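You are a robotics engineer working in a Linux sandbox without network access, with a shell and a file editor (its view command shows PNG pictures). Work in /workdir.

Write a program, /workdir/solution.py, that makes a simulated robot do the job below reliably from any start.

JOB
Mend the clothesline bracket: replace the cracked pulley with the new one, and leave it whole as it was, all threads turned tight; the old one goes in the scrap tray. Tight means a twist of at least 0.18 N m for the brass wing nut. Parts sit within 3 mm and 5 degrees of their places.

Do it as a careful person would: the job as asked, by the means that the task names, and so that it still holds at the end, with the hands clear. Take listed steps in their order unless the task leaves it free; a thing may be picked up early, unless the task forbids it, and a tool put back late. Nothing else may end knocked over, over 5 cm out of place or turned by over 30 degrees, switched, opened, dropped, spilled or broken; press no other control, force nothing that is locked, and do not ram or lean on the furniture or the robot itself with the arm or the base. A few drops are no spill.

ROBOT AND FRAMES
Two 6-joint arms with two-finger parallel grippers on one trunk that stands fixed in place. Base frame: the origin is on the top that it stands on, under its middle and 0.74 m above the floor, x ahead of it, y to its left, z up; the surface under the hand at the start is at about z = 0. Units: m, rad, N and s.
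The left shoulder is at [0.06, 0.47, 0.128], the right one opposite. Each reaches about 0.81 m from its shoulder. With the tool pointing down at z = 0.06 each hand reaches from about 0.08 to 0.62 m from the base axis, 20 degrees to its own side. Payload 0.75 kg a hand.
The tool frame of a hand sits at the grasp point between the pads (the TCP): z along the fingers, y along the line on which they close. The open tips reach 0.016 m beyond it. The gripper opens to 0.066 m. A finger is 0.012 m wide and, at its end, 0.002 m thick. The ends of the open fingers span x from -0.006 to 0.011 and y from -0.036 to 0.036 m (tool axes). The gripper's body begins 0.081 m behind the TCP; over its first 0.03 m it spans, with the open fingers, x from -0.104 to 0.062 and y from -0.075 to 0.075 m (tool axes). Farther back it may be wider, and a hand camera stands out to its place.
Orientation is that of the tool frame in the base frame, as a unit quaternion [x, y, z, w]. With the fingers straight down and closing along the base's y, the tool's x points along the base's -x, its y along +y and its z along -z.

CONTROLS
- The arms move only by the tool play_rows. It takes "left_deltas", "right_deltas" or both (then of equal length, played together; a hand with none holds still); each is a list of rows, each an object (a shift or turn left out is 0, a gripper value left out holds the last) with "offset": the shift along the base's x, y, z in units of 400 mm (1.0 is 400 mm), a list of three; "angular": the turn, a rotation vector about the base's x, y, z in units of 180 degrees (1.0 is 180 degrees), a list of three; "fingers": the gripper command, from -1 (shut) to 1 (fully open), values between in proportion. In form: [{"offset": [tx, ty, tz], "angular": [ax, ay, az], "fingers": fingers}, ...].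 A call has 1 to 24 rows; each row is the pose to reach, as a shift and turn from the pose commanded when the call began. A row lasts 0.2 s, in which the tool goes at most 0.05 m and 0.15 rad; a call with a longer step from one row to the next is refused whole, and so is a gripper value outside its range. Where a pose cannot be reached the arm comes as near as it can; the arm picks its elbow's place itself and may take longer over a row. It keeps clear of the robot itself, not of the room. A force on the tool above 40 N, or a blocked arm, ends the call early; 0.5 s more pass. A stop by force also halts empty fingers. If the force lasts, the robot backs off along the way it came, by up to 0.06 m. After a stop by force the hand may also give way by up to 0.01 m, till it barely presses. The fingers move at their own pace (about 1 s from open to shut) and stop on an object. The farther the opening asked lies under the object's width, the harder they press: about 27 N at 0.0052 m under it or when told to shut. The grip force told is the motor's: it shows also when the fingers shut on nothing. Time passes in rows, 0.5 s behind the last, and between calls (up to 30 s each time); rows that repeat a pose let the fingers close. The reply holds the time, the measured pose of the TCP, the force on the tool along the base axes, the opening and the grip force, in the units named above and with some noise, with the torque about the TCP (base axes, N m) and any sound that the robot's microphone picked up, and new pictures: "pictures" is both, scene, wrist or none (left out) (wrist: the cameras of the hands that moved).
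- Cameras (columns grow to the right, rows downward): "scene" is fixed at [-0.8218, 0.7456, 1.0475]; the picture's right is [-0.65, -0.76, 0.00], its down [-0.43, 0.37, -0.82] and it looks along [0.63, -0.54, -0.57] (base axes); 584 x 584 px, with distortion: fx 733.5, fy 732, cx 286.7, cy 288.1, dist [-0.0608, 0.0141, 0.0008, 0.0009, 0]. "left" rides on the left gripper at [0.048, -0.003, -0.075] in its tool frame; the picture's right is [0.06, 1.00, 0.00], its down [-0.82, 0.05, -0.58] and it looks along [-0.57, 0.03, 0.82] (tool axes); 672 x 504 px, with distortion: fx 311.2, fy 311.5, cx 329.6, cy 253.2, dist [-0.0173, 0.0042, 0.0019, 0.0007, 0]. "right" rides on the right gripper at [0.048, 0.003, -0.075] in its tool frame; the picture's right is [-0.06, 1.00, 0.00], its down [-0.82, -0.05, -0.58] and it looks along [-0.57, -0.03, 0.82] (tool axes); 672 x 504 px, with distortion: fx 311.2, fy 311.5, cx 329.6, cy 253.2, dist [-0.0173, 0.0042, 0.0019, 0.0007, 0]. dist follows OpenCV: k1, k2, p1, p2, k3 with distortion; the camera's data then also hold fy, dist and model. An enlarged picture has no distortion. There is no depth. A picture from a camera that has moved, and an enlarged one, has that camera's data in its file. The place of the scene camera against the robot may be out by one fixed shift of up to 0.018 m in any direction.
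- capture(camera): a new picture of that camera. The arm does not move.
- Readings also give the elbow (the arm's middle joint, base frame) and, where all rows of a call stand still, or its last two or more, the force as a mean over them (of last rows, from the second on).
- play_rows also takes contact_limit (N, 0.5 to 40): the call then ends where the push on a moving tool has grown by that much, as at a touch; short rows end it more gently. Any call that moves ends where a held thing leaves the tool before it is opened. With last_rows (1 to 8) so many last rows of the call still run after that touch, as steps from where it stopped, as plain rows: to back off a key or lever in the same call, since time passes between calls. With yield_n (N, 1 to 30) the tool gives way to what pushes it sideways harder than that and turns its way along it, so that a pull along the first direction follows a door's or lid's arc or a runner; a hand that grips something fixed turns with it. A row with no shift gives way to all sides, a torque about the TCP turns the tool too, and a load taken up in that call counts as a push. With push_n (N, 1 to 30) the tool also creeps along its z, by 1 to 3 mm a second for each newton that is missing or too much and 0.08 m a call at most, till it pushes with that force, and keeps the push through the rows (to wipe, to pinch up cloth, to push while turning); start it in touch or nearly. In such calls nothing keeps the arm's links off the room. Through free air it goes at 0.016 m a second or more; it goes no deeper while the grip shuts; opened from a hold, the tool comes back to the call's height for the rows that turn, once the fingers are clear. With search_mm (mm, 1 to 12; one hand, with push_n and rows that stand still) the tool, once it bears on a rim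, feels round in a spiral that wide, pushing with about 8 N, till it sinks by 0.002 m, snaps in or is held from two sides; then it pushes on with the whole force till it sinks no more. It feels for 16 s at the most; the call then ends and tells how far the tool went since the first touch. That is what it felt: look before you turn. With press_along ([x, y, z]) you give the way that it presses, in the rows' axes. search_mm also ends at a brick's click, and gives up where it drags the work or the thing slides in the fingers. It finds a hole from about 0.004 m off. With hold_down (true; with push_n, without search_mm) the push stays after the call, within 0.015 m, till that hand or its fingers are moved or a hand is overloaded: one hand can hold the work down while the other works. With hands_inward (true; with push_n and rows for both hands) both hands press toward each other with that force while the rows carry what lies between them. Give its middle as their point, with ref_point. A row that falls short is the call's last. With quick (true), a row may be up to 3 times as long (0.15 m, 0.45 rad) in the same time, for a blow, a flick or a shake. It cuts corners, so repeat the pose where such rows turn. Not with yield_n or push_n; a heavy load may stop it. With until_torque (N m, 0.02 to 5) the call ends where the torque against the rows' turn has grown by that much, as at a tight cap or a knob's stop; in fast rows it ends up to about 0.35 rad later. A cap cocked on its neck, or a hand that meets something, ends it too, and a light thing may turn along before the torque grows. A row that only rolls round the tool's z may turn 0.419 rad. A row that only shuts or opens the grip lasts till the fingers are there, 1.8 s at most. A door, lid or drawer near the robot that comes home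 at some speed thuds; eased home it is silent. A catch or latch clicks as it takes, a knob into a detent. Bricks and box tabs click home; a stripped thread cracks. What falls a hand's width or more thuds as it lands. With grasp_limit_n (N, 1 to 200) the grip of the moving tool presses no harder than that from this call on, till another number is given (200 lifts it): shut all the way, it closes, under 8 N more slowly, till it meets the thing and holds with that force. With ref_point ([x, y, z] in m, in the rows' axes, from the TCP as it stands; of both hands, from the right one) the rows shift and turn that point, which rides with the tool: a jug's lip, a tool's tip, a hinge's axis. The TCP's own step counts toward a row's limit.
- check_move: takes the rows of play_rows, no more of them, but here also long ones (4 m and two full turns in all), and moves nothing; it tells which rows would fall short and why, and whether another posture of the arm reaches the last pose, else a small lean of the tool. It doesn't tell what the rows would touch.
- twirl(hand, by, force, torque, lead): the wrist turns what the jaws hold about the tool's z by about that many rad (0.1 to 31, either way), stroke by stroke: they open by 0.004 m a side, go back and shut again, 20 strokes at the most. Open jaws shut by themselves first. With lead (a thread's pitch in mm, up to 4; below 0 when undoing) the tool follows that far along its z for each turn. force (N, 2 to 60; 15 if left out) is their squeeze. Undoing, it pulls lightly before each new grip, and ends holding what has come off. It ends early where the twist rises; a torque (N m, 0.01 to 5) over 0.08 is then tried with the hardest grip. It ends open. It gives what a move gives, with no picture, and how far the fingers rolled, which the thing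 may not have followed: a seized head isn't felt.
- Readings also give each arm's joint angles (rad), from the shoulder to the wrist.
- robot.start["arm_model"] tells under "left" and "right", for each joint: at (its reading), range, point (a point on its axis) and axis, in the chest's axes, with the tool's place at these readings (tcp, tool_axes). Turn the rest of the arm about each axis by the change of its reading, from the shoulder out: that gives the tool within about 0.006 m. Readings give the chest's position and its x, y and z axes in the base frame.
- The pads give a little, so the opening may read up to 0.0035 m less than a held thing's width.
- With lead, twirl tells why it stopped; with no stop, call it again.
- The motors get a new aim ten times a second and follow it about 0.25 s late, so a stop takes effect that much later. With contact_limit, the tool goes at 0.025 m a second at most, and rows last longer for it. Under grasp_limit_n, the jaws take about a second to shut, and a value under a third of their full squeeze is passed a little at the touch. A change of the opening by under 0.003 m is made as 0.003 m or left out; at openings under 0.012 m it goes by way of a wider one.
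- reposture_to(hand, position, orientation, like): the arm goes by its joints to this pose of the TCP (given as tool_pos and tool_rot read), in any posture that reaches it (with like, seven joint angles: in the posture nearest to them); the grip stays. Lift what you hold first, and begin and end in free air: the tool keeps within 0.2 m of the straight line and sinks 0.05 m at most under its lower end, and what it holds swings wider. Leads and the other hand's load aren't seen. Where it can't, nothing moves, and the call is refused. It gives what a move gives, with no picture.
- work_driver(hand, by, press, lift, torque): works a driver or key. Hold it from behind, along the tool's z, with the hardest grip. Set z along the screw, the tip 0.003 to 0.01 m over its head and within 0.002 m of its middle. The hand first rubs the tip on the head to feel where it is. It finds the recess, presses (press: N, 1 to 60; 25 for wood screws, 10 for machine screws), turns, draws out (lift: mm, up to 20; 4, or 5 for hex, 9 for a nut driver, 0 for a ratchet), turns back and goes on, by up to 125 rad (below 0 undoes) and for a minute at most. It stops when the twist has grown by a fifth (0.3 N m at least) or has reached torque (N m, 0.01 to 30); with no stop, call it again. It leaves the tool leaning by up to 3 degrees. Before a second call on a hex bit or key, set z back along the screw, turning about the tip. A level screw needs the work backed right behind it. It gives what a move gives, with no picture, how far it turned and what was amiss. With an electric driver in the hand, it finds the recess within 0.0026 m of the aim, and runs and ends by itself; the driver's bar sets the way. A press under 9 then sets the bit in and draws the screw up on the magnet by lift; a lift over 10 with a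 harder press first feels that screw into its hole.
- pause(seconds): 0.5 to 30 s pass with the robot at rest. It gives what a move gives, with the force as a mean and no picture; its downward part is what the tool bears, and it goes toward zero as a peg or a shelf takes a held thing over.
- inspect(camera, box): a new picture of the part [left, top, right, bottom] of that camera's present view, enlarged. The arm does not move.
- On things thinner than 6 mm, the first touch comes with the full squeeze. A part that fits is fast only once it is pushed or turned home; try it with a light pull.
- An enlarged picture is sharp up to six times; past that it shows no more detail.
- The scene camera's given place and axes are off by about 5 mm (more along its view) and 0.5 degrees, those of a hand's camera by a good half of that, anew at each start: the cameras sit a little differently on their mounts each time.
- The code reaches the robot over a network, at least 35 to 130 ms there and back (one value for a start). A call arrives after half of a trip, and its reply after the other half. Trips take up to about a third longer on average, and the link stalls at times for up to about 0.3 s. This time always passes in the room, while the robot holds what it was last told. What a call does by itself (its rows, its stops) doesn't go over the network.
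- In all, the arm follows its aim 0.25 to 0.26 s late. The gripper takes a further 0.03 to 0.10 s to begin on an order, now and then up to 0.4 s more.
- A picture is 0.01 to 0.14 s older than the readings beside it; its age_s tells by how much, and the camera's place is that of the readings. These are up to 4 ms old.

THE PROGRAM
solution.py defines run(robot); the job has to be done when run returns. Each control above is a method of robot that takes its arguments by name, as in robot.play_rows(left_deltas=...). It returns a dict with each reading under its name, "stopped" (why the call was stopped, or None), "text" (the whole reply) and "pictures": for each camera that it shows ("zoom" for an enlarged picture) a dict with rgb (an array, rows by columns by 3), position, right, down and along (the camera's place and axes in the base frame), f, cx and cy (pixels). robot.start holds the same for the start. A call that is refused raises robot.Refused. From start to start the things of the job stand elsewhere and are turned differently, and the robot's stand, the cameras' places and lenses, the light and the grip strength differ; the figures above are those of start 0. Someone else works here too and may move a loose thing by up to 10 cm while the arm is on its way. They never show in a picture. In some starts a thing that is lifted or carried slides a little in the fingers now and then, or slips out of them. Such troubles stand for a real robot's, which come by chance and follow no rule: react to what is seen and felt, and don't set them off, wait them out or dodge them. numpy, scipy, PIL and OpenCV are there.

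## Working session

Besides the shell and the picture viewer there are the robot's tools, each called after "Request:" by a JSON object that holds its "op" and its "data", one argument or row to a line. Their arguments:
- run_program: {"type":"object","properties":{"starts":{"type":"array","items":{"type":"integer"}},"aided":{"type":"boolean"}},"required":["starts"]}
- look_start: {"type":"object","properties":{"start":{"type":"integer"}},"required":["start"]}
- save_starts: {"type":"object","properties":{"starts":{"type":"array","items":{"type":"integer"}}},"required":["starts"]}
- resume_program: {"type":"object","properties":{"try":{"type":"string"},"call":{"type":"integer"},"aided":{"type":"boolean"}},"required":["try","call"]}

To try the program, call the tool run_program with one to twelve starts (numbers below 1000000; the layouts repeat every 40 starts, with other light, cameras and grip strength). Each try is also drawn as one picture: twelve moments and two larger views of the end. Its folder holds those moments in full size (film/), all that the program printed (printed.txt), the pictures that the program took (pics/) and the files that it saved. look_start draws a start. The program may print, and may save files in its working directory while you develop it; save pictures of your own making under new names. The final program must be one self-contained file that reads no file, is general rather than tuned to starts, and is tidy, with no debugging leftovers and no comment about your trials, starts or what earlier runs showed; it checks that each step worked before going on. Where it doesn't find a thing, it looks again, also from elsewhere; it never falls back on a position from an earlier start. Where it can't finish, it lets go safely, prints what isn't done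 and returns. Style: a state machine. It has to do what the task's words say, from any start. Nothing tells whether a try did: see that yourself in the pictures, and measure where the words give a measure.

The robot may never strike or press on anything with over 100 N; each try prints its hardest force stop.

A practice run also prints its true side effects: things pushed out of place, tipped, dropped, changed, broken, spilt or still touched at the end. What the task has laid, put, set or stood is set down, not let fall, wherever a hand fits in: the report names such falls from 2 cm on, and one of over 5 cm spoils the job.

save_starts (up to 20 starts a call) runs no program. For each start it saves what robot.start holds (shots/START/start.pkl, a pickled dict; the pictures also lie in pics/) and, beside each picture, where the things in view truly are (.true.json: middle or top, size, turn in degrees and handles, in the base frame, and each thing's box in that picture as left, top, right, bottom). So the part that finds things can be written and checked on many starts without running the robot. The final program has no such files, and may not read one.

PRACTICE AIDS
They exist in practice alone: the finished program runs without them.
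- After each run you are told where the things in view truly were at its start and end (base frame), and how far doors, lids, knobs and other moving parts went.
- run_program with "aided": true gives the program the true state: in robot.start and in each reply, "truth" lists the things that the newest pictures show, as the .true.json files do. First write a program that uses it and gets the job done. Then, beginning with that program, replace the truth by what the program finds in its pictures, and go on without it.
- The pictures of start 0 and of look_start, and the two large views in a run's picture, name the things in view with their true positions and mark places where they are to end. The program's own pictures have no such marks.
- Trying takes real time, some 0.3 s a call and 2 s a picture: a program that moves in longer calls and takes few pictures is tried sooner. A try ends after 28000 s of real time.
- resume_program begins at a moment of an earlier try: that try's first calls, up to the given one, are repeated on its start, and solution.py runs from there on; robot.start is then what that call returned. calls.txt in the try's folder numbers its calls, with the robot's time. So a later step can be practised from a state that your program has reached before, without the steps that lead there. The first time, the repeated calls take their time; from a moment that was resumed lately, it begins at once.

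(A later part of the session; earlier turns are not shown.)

Request:
{"op": "run_program", "data": {
  "starts": [383,384,385,386,387,388,389,390,391,392,393,394],
  "aided": false
}}

```text
start 383: the program ran to its end; ended at 1818 s after 943 calls; force stops 0; side effects: none; picture: runs/051_start383/film.png
truly, at the start (base frame, m): pulley middle [0.195, 0.085, 0.068], turned -90.0 degrees; pulley middle [0.045, -0.121, 0.009], turned 91.0 degrees; pulley middle [0.195, -0.095, 0.068], turned -90.0 degrees; keeper bar middle [0.195, -0.005, 0.083], turned -90.0 degrees; brass wing nut middle [0.195, 0.085, 0.099], turned -90.0 degrees; brass wing nut middle [0.195, -0.095, 0.099], turned -90.0 degrees; cracked pulley middle [0.195, -0.005, 0.068], turned -90.0 degrees; scrap tray top [0.17, -0.019, 0.004], turned 34.0 degrees; leaflet middle [0.435, 0.138, 0.133], turned -88.0 degrees; scrap tray middle [0.17, -0.019, 0.014], turned 34.0 degrees
truly, at the end (base frame, m): pulley middle [0.195, 0.085, 0.068], turned -90.0 degrees; pulley middle [0.195, -0.005, 0.068], turned 46.0 degrees; pulley middle [0.195, -0.095, 0.068], turned -90.0 degrees; keeper bar middle [0.195, -0.005, 0.083], turned -90.0 degrees; brass wing nut middle [0.195, 0.085, 0.099], turned 53.0 degrees; brass wing nut middle [0.195, -0.095, 0.099], turned 52.0 degrees; cracked pulley middle [0.135, -0.009, 0.013], turned 167.0 degrees; scrap tray top [0.152, -0.011, 0.004], turned 34.0 degrees; leaflet middle [0.435, 0.138, 0.133], turned -88.0 degrees
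unscrew wing nut
unscrew wing nut
lay_aside keeper bar
lay_aside: the keeper bar is not where it was
find keeper bar
scrap cracked pulley
scrap cracked pulley
mount new pulley
mount keeper bar
mount wing nut
mount wing nut
tighten wing nut
tighten wing nut
inspect 
Done: the bracket is mended.

start 384: the program ran to its end; ended at 1757 s after 887 calls; force stops 0; side effects: none; picture: runs/051_start384/film.png
truly, at the start (base frame, m): pulley middle [0.295, 0.085, 0.068], turned -90.0 degrees; pulley middle [0.184, -0.207, 0.009], turned -145.0 degrees; pulley middle [0.295, -0.095, 0.068], turned -90.0 degrees; keeper bar middle [0.295, -0.005, 0.083], turned -90.0 degrees; brass wing nut middle [0.295, 0.085, 0.099], turned -90.0 degrees; brass wing nut middle [0.295, -0.095, 0.099], turned -90.0 degrees; cracked pulley middle [0.295, -0.005, 0.068], turned -90.0 degrees; scrap tray top [0.204, -0.002, 0.004], turned 154.0 degrees; scrap tray middle [0.204, -0.002, 0.014], turned 154.0 degrees; leaflet middle [0.538, -0.09, 0.133], turned -80.0 degrees
truly, at the end (base frame, m): pulley middle [0.295, 0.085, 0.068], turned -90.0 degrees; pulley middle [0.295, -0.005, 0.068], turned 127.0 degrees; pulley middle [0.295, -0.095, 0.068], turned -90.0 degrees; keeper bar middle [0.295, -0.005, 0.083], turned -90.0 degrees; brass wing nut middle [0.295, 0.085, 0.099], turned 38.0 degrees; brass wing nut middle [0.295, -0.095, 0.099], turned 53.0 degrees; cracked pulley middle [0.207, -0.002, 0.013], turned -116.0 degrees; scrap tray top [0.204, -0.002, 0.004], turned 154.0 degrees
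unscrew wing nut
unscrew wing nut
lay_aside keeper bar
scrap cracked pulley
mount new pulley
mount new pulley
mount new pulley
mount keeper bar
mount wing nut
mount wing nut
tighten wing nut
tighten wing nut
inspect 
Done: the bracket is mended.

start 385: the program ran to its end; ended at 1702 s after 1014 calls; force stops 0; side effects: none; picture: runs/051_start385/film.png
truly, at the start (base frame, m): pulley middle [0.145, -0.065, 0.068], turned -90.0 degrees; pulley middle [-0.08, -0.122, 0.009], turned 19.0 degrees; pulley middle [0.145, -0.245, 0.068], turned -90.0 degrees; keeper bar middle [0.145, -0.155, 0.083], turned -90.0 degrees; brass wing nut middle [0.145, -0.065, 0.099], turned -90.0 degrees; brass wing nut middle [0.145, -0.245, 0.099], turned -90.0 degrees; cracked pulley middle [0.145, -0.155, 0.068], turned -90.0 degrees; scrap tray top [0.18, 0.145, 0.004], turned -86.0 degrees; leaflet middle [0.454, -0.245, 0.133], turned -103.0 degrees
truly, at the end (base frame, m): pulley middle [0.145, -0.065, 0.068], turned -90.0 degrees; pulley middle [0.145, -0.155, 0.068], turned 157.0 degrees; pulley middle [0.145, -0.245, 0.068], turned -90.0 degrees; keeper bar middle [0.146, -0.156, 0.083], turned -90.0 degrees; brass wing nut middle [0.145, -0.065, 0.099], turned 50.0 degrees; brass wing nut middle [0.145, -0.245, 0.099], turned -130.0 degrees; cracked pulley middle [0.176, 0.146, 0.013], turned 97.0 degrees; scrap tray top [0.181, 0.146, 0.004], turned -86.0 degrees; leaflet middle [0.454, -0.245, 0.133], turned -103.0 degrees; scrap tray middle [0.181, 0.146, 0.014], turned -86.0 degrees
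unscrew wing nut
unscrew wing nut
lay_aside keeper bar
scrap cracked pulley
mount new pulley
mount new pulley
mount: there is no room for the new pulley
find new pulley
mount new pulley
mount keeper bar
mount wing nut
mount wing nut
mount wing nut
tighten wing nut
tighten wing nut
inspect 
Done: the bracket is mended.

start 386: the program ran to its end; ended at 1831 s after 912 calls; force stops 0; side effects: none; picture: runs/051_start386/film.png
truly, at the start (base frame, m): pulley middle [0.105, -0.035, 0.068], turned 90.0 degrees; pulley middle [0.228, 0.064, 0.009], turned -143.0 degrees; pulley middle [0.105, 0.145, 0.068], turned 90.0 degrees; keeper bar middle [0.105, 0.055, 0.083], turned 90.0 degrees; brass wing nut middle [0.105, -0.035, 0.099], turned 90.0 degrees; brass wing nut middle [0.105, 0.145, 0.099], turned 90.0 degrees; cracked pulley middle [0.105, 0.055, 0.068], turned 90.0 degrees; scrap tray top [0.07, -0.245, 0.004], turned 94.0 degrees; scrap tray middle [0.07, -0.245, 0.014], turned 94.0 degrees
truly, at the end (base frame, m): pulley middle [0.105, -0.035, 0.068], turned 90.0 degrees; pulley middle [0.105, 0.056, 0.068], turned -57.0 degrees; pulley middle [0.105, 0.145, 0.068], turned 90.0 degrees; keeper bar middle [0.104, 0.056, 0.083], turned 90.0 degrees; brass wing nut middle [0.105, -0.035, 0.099], turned 46.0 degrees; brass wing nut middle [0.105, 0.145, 0.099], turned 53.0 degrees; cracked pulley middle [0.072, -0.247, 0.013], turned -177.0 degrees; scrap tray top [0.07, -0.245, 0.004], turned 94.0 degrees; scrap tray middle [0.07, -0.245, 0.014], turned 94.0 degrees
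unscrew wing nut
unscrew wing nut
lay_aside keeper bar
scrap cracked pulley
mount new pulley
mount keeper bar
mount wing nut
mount wing nut
tighten wing nut
tighten wing nut
inspect 
Done: the bracket is mended.

start 387: the program ran to its end; ended at 1623 s after 871 calls; force stops 0; side effects: none; picture: runs/051_start387/film.png
truly, at the start (base frame, m): pulley middle [0.195, -0.015, 0.068], turned -90.0 degrees; pulley middle [0.147, -0.093, 0.009], turned -64.0 degrees; pulley middle [0.195, -0.195, 0.068], turned -90.0 degrees; keeper bar middle [0.195, -0.105, 0.083], turned -90.0 degrees; brass wing nut middle [0.195, -0.015, 0.099], turned -90.0 degrees; brass wing nut middle [0.195, -0.195, 0.099], turned -90.0 degrees; cracked pulley middle [0.195, -0.105, 0.068], turned -90.0 degrees; scrap tray top [0.23, 0.195, 0.004], turned -86.0 degrees; leaflet middle [0.428, 0.033, 0.133], turned -94.0 degrees; scrap tray middle [0.23, 0.195, 0.014], turned -86.0 degrees
truly, at the end (base frame, m): pulley middle [0.195, -0.015, 0.068], turned -90.0 degrees; pulley middle [0.195, -0.105, 0.068], turned 12.0 degrees; pulley middle [0.195, -0.195, 0.068], turned -90.0 degrees; keeper bar middle [0.195, -0.106, 0.083], turned -90.0 degrees; brass wing nut middle [0.195, -0.015, 0.099], turned -167.0 degrees; brass wing nut middle [0.195, -0.195, 0.099], turned 48.0 degrees; cracked pulley middle [0.231, 0.195, 0.013], turned -176.0 degrees; scrap tray top [0.23, 0.195, 0.004], turned -86.0 degrees; scrap tray middle [0.23, 0.195, 0.014], turned -86.0 degrees
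unscrew wing nut
unscrew wing nut
lay_aside keeper bar
scrap cracked pulley
mount new pulley
mount keeper bar
mount wing nut
mount wing nut
mount wing nut
tighten wing nut
tighten wing nut
inspect 
Done: the bracket is mended.

start 388: the program ran to its end; ended at 1902 s after 943 calls; force stops 0; side effects: none; picture: runs/051_start388/film.png
truly, at the start (base frame, m): pulley middle [0.195, -0.015, 0.068], turned -90.0 degrees; pulley middle [0.316, -0.228, 0.009], turned 140.0 degrees; pulley middle [0.195, -0.195, 0.068], turned -90.0 degrees; keeper bar middle [0.195, -0.105, 0.083], turned -90.0 degrees; brass wing nut middle [0.195, -0.015, 0.099], turned -90.0 degrees; brass wing nut middle [0.195, -0.195, 0.099], turned -90.0 degrees; cracked pulley middle [0.195, -0.105, 0.068], turned -90.0 degrees; scrap tray top [0.23, 0.195, 0.004], turned -86.0 degrees; leaflet middle [0.54, -0.093, 0.133], turned -78.0 degrees; scrap tray middle [0.23, 0.195, 0.014], turned -86.0 degrees
truly, at the end (base frame, m): pulley middle [0.195, -0.015, 0.068], turned -90.0 degrees; pulley middle [0.195, -0.105, 0.068], turned -131.0 degrees; pulley middle [0.195, -0.195, 0.068], turned -90.0 degrees; keeper bar middle [0.195, -0.106, 0.083], turned -90.0 degrees; brass wing nut middle [0.195, -0.015, 0.099], turned -143.0 degrees; brass wing nut middle [0.195, -0.195, 0.099], turned -129.0 degrees; cracked pulley middle [0.23, 0.2, 0.013], turned -176.0 degrees; scrap tray top [0.23, 0.195, 0.004], turned -86.0 degrees; scrap tray middle [0.23, 0.195, 0.014], turned -86.0 degrees
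unscrew wing nut
unscrew wing nut
lay_aside keeper bar
scrap cracked pulley
mount new pulley
mount keeper bar
mount wing nut
mount wing nut
tighten wing nut
tighten wing nut
inspect 
Done: the bracket is mended.

start 389: the program ran to its end; ended at 1794 s after 895 calls; force stops 0; side effects: none; picture: runs/051_start389/film.png
truly, at the start (base frame, m): pulley middle [0.195, -0.015, 0.068], turned -90.0 degrees; pulley middle [0.152, -0.345, 0.009], turned -13.0 degrees; pulley middle [0.195, -0.195, 0.068], turned -90.0 degrees; keeper bar middle [0.195, -0.105, 0.083], turned -90.0 degrees; brass wing nut middle [0.195, -0.015, 0.099], turned -90.0 degrees; brass wing nut middle [0.195, -0.195, 0.099], turned -90.0 degrees; cracked pulley middle [0.195, -0.105, 0.068], turned -90.0 degrees; scrap tray top [0.23, 0.195, 0.004], turned -86.0 degrees; leaflet middle [0.457, -0.045, 0.133], turned -102.0 degrees; scrap tray middle [0.23, 0.195, 0.014], turned -86.0 degrees
truly, at the end (base frame, m): pulley middle [0.195, -0.015, 0.068], turned -90.0 degrees; pulley middle [0.196, -0.105, 0.068], turned -144.0 degrees; pulley middle [0.195, -0.195, 0.068], turned -90.0 degrees; keeper bar middle [0.195, -0.105, 0.083], turned -90.0 degrees; brass wing nut middle [0.195, -0.015, 0.099], turned -140.0 degrees; brass wing nut middle [0.195, -0.195, 0.099], turned -132.0 degrees; cracked pulley middle [0.229, 0.201, 0.013], turned -175.0 degrees; scrap tray top [0.229, 0.198, 0.004], turned -86.0 degrees; scrap tray middle [0.229, 0.198, 0.014], turned -86.0 degrees
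unscrew wing nut
unscrew wing nut
lay_aside keeper bar
scrap cracked pulley
mount new pulley
mount new pulley
mount keeper bar
mount wing nut
mount wing nut
tighten wing nut
tighten wing nut
inspect 
Done: the bracket is mended.

start 390: the program ran to its end; ended at 2078 s after 1020 calls; force stops 0; side effects: none; picture: runs/051_start390/film.png
truly, at the start (base frame, m): pulley middle [0.295, 0.085, 0.068], turned -90.0 degrees; pulley middle [0.265, -0.268, 0.009], turned 25.0 degrees; pulley middle [0.295, -0.095, 0.068], turned -90.0 degrees; keeper bar middle [0.295, -0.005, 0.083], turned -90.0 degrees; brass wing nut middle [0.295, 0.085, 0.099], turned -90.0 degrees; brass wing nut middle [0.295, -0.095, 0.099], turned -90.0 degrees; cracked pulley middle [0.295, -0.005, 0.068], turned -90.0 degrees; scrap tray top [0.324, 0.043, 0.004], turned 128.0 degrees; scrap tray middle [0.324, 0.043, 0.014], turned 128.0 degrees; leaflet middle [0.544, -0.021, 0.133], turned -94.0 degrees
truly, at the end (base frame, m): pulley middle [0.295, 0.085, 0.068], turned -82.0 degrees; pulley middle [0.295, -0.005, 0.068], turned -67.0 degrees; pulley middle [0.295, -0.095, 0.068], turned -90.0 degrees; keeper bar middle [0.295, -0.006, 0.083], turned -90.0 degrees; brass wing nut middle [0.295, 0.085, 0.099], turned -142.0 degrees; brass wing nut middle [0.295, -0.095, 0.099], turned 20.0 degrees; cracked pulley middle [0.349, 0.04, 0.013], turned -6.0 degrees; scrap tray top [0.345, 0.045, 0.004], turned 129.0 degrees
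unscrew wing nut
unscrew wing nut
lay_aside keeper bar
scrap cracked pulley
scrap cracked pulley
mount new pulley
mount new pulley
mount keeper bar
mount wing nut
mount wing nut
tighten wing nut
tighten wing nut
inspect 
Done: the bracket is mended.

start 391: the program ran to its end; ended at 1813 s after 910 calls; force stops 0; side effects: none; picture: runs/051_start391/film.png
truly, at the start (base frame, m): pulley middle [0.195, -0.015, 0.068], turned -90.0 degrees; pulley middle [0.297, -0.059, 0.009], turned -90.0 degrees; pulley middle [0.195, -0.195, 0.068], turned -90.0 degrees; keeper bar middle [0.195, -0.105, 0.083], turned -90.0 degrees; brass wing nut middle [0.195, -0.015, 0.099], turned -90.0 degrees; brass wing nut middle [0.195, -0.195, 0.099], turned -90.0 degrees; cracked pulley middle [0.195, -0.105, 0.068], turned -90.0 degrees; scrap tray top [0.23, 0.195, 0.004], turned -86.0 degrees; scrap tray middle [0.23, 0.195, 0.014], turned -86.0 degrees; leaflet middle [0.526, -0.066, 0.133], turned -72.0 degrees
truly, at the end (base frame, m): pulley middle [0.195, -0.015, 0.068], turned -90.0 degrees; pulley middle [0.195, -0.105, 0.068], turned -162.0 degrees; pulley middle [0.195, -0.195, 0.068], turned -90.0 degrees; keeper bar middle [0.195, -0.106, 0.083], turned -90.0 degrees; brass wing nut middle [0.195, -0.015, 0.099], turned 38.0 degrees; brass wing nut middle [0.195, -0.195, 0.099], turned 50.0 degrees; cracked pulley middle [0.229, 0.2, 0.013], turned -176.0 degrees; scrap tray top [0.23, 0.199, 0.004], turned -86.0 degrees; scrap tray middle [0.23, 0.199, 0.014], turned -86.0 degrees
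unscrew wing nut
unscrew wing nut
lay_aside keeper bar
scrap cracked pulley
mount new pulley
mount keeper bar
mount wing nut
mount wing nut
tighten wing nut
tighten wing nut
inspect 
Done: the bracket is mended.

start 392: the program ran to its end; ended at 1817 s after 889 calls; force stops 0; side effects: none; picture: runs/051_start392/film.png
truly, at the start (base frame, m): pulley middle [0.205, 0.065, 0.068], turned 90.0 degrees; pulley middle [0.013, 0.207, 0.009], turned 62.0 degrees; pulley middle [0.205, 0.245, 0.068], turned 90.0 degrees; keeper bar middle [0.205, 0.155, 0.083], turned 90.0 degrees; brass wing nut middle [0.205, 0.065, 0.099], turned 90.0 degrees; brass wing nut middle [0.205, 0.245, 0.099], turned 90.0 degrees; cracked pulley middle [0.205, 0.155, 0.068], turned 90.0 degrees; scrap tray top [0.17, -0.145, 0.004], turned 94.0 degrees
truly, at the end (base frame, m): pulley middle [0.205, 0.065, 0.068], turned 90.0 degrees; pulley middle [0.205, 0.155, 0.068], turned 147.0 degrees; pulley middle [0.205, 0.245, 0.068], turned 90.0 degrees; keeper bar middle [0.204, 0.156, 0.083], turned 90.0 degrees; brass wing nut middle [0.205, 0.065, 0.099], turned -121.0 degrees; brass wing nut middle [0.205, 0.245, 0.099], turned 52.0 degrees; cracked pulley middle [0.17, -0.142, 0.013], turned 162.0 degrees; scrap tray top [0.17, -0.145, 0.004], turned 94.0 degrees; scrap tray middle [0.17, -0.145, 0.014], turned 94.0 degrees
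unscrew wing nut
unscrew wing nut
lay_aside keeper bar
scrap cracked pulley
mount new pulley
mount keeper bar
mount wing nut
mount wing nut
tighten wing nut
tighten wing nut
inspect 
Done: the bracket is mended.

start 393: the program ran to its end; ended at 1744 s after 882 calls; force stops 0; side effects: none; picture: runs/051_start393/film.png
truly, at the start (base frame, m): pulley middle [0.295, -0.015, 0.068], turned -90.0 degrees; pulley middle [0.214, -0.373, 0.009], turned 157.0 degrees; pulley middle [0.295, -0.195, 0.068], turned -90.0 degrees; keeper bar middle [0.295, -0.105, 0.083], turned -90.0 degrees; brass wing nut middle [0.295, -0.015, 0.099], turned -90.0 degrees; brass wing nut middle [0.295, -0.195, 0.099], turned -90.0 degrees; cracked pulley middle [0.295, -0.105, 0.068], turned -90.0 degrees; scrap tray top [0.33, 0.195, 0.004], turned -86.0 degrees; scrap tray middle [0.33, 0.195, 0.014], turned -86.0 degrees; leaflet middle [0.628, -0.004, 0.133], turned -81.0 degrees
truly, at the end (base frame, m): pulley middle [0.295, -0.015, 0.068], turned -90.0 degrees; pulley middle [0.295, -0.105, 0.068], turned 40.0 degrees; pulley middle [0.295, -0.195, 0.068], turned -90.0 degrees; keeper bar middle [0.295, -0.106, 0.083], turned -90.0 degrees; brass wing nut middle [0.295, -0.015, 0.099], turned -130.0 degrees; brass wing nut middle [0.295, -0.195, 0.099], turned 54.0 degrees; cracked pulley middle [0.33, 0.202, 0.013], turned 4.0 degrees; scrap tray top [0.329, 0.201, 0.004], turned -86.0 degrees; scrap tray middle [0.329, 0.201, 0.014], turned -86.0 degrees
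unscrew wing nut
unscrew wing nut
lay_aside keeper bar
scrap cracked pulley
mount new pulley
mount keeper bar
mount wing nut
mount wing nut
tighten wing nut
tighten wing nut
inspect 
Done: the bracket is mended.

start 394: the program ran to its end; ended at 1632 s after 859 calls; force stops 0; side effects: none; picture: runs/051_start394/film.png
truly, at the start (base frame, m): pulley middle [0.205, -0.085, 0.068], turned 90.0 degrees; pulley middle [0.223, 0.234, 0.009], turned 84.0 degrees; pulley middle [0.205, 0.095, 0.068], turned 90.0 degrees; keeper bar middle [0.205, 0.005, 0.083], turned 90.0 degrees; brass wing nut middle [0.205, -0.085, 0.099], turned 90.0 degrees; brass wing nut middle [0.205, 0.095, 0.099], turned 90.0 degrees; cracked pulley middle [0.205, 0.005, 0.068], turned 90.0 degrees; scrap tray top [0.158, 0.002, 0.004], turned -154.0 degrees; scrap tray middle [0.158, 0.002, 0.014], turned -154.0 degrees
truly, at the end (base frame, m): pulley middle [0.205, -0.085, 0.068], turned 90.0 degrees; pulley middle [0.205, 0.005, 0.068], turned 105.0 degrees; pulley middle [0.205, 0.095, 0.068], turned 90.0 degrees; keeper bar middle [0.204, 0.006, 0.083], turned 90.0 degrees; brass wing nut middle [0.205, -0.085, 0.099], turned 52.0 degrees; brass wing nut middle [0.205, 0.095, 0.099], turned -127.0 degrees; cracked pulley middle [0.144, -0.004, 0.013], turned 3.0 degrees; scrap tray top [0.158, 0.002, 0.004], turned -154.0 degrees
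unscrew wing nut
unscrew wing nut
lay_aside keeper bar
scrap cracked pulley
mount new pulley
mount keeper bar
mount wing nut
mount wing nut
tighten wing nut
tighten wing nut
inspect 
Done: the bracket is mended.
```

View /workdir/runs/051_start385/film.png

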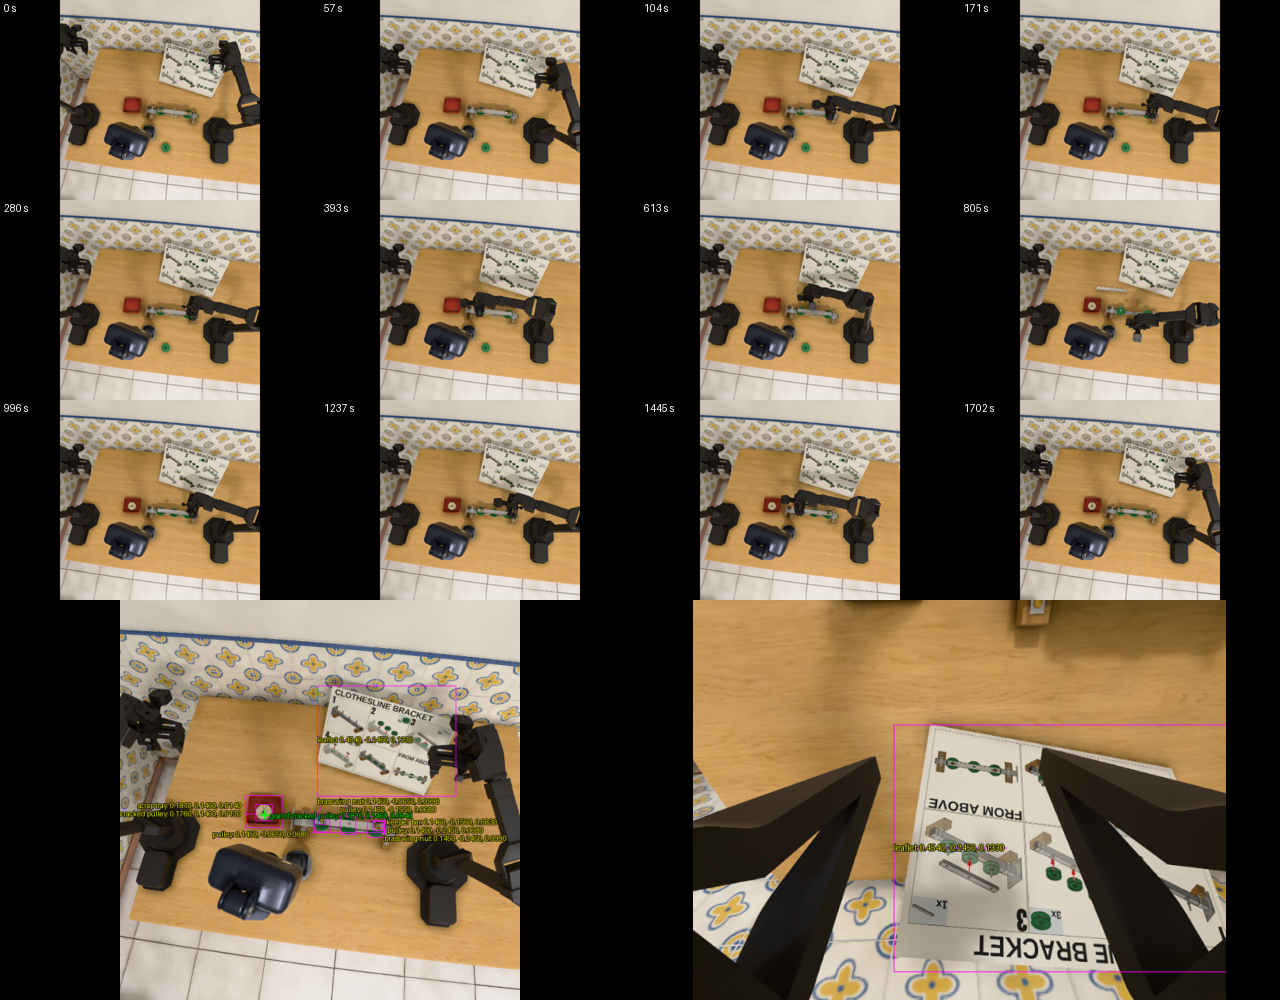

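View /workdir/runs/051_start383/film.png

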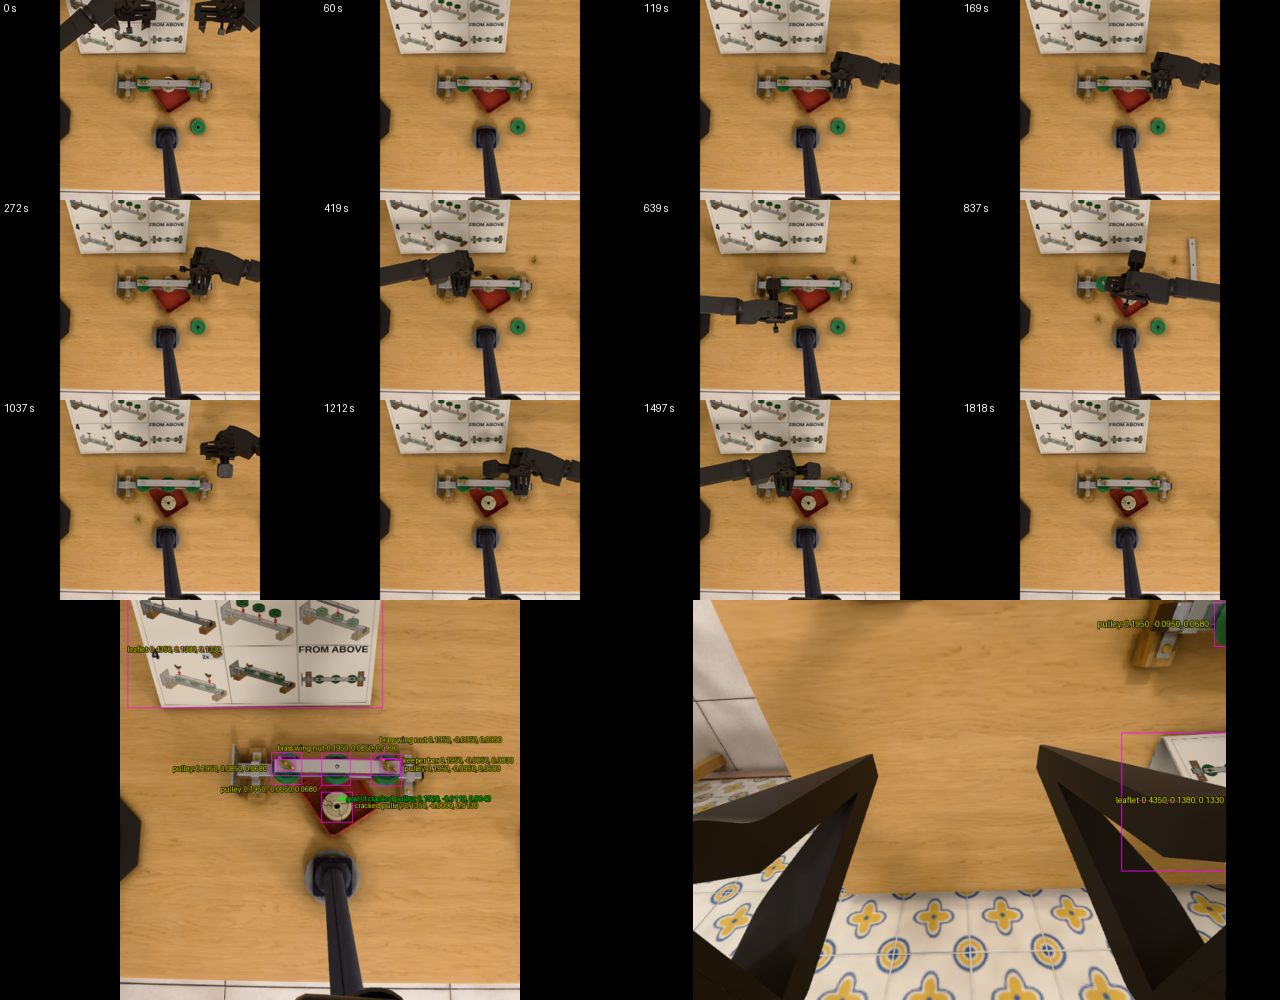

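```bash
cd /workdir/dev; cmp ../solution.py final_051.py && echo same; ls ../runs/051_start385; python3 mont.py /tmp/ends.jpg 4 0.6 ../runs/051_start3*/film/11_*.png; cat src/50_plan.py | sed -n 1,400p | grep -n "def "
```

```text
same
calls.txt
film
film.png
pics
printed.txt
solution.py
12:def crowding(distances):
21:    def __init__(self, room):
25:    def effort(self, move):
30:    def best(self, options, clouds, without):
51:    def pick(self, arm, thing, grasps):
55:        def clouds(move):
67:    def drag(self, arm, tray, shift):
74:    def rake(self, thing):
96:    def open_height(self, move, opening):
102:    def put(self, arm, thing, in_hand, goals):
114:    def grasps(thing):
124:    def transfer(self, thing, goals):
136:    def spots(self, thing, near, arms):
154:    def seats(self, thing):
159:    def tray_spots(self):
167:    def headroom(self, tray):
172:    def strokes(self, nut, last):
194:    def route(self, arm, pose):
```

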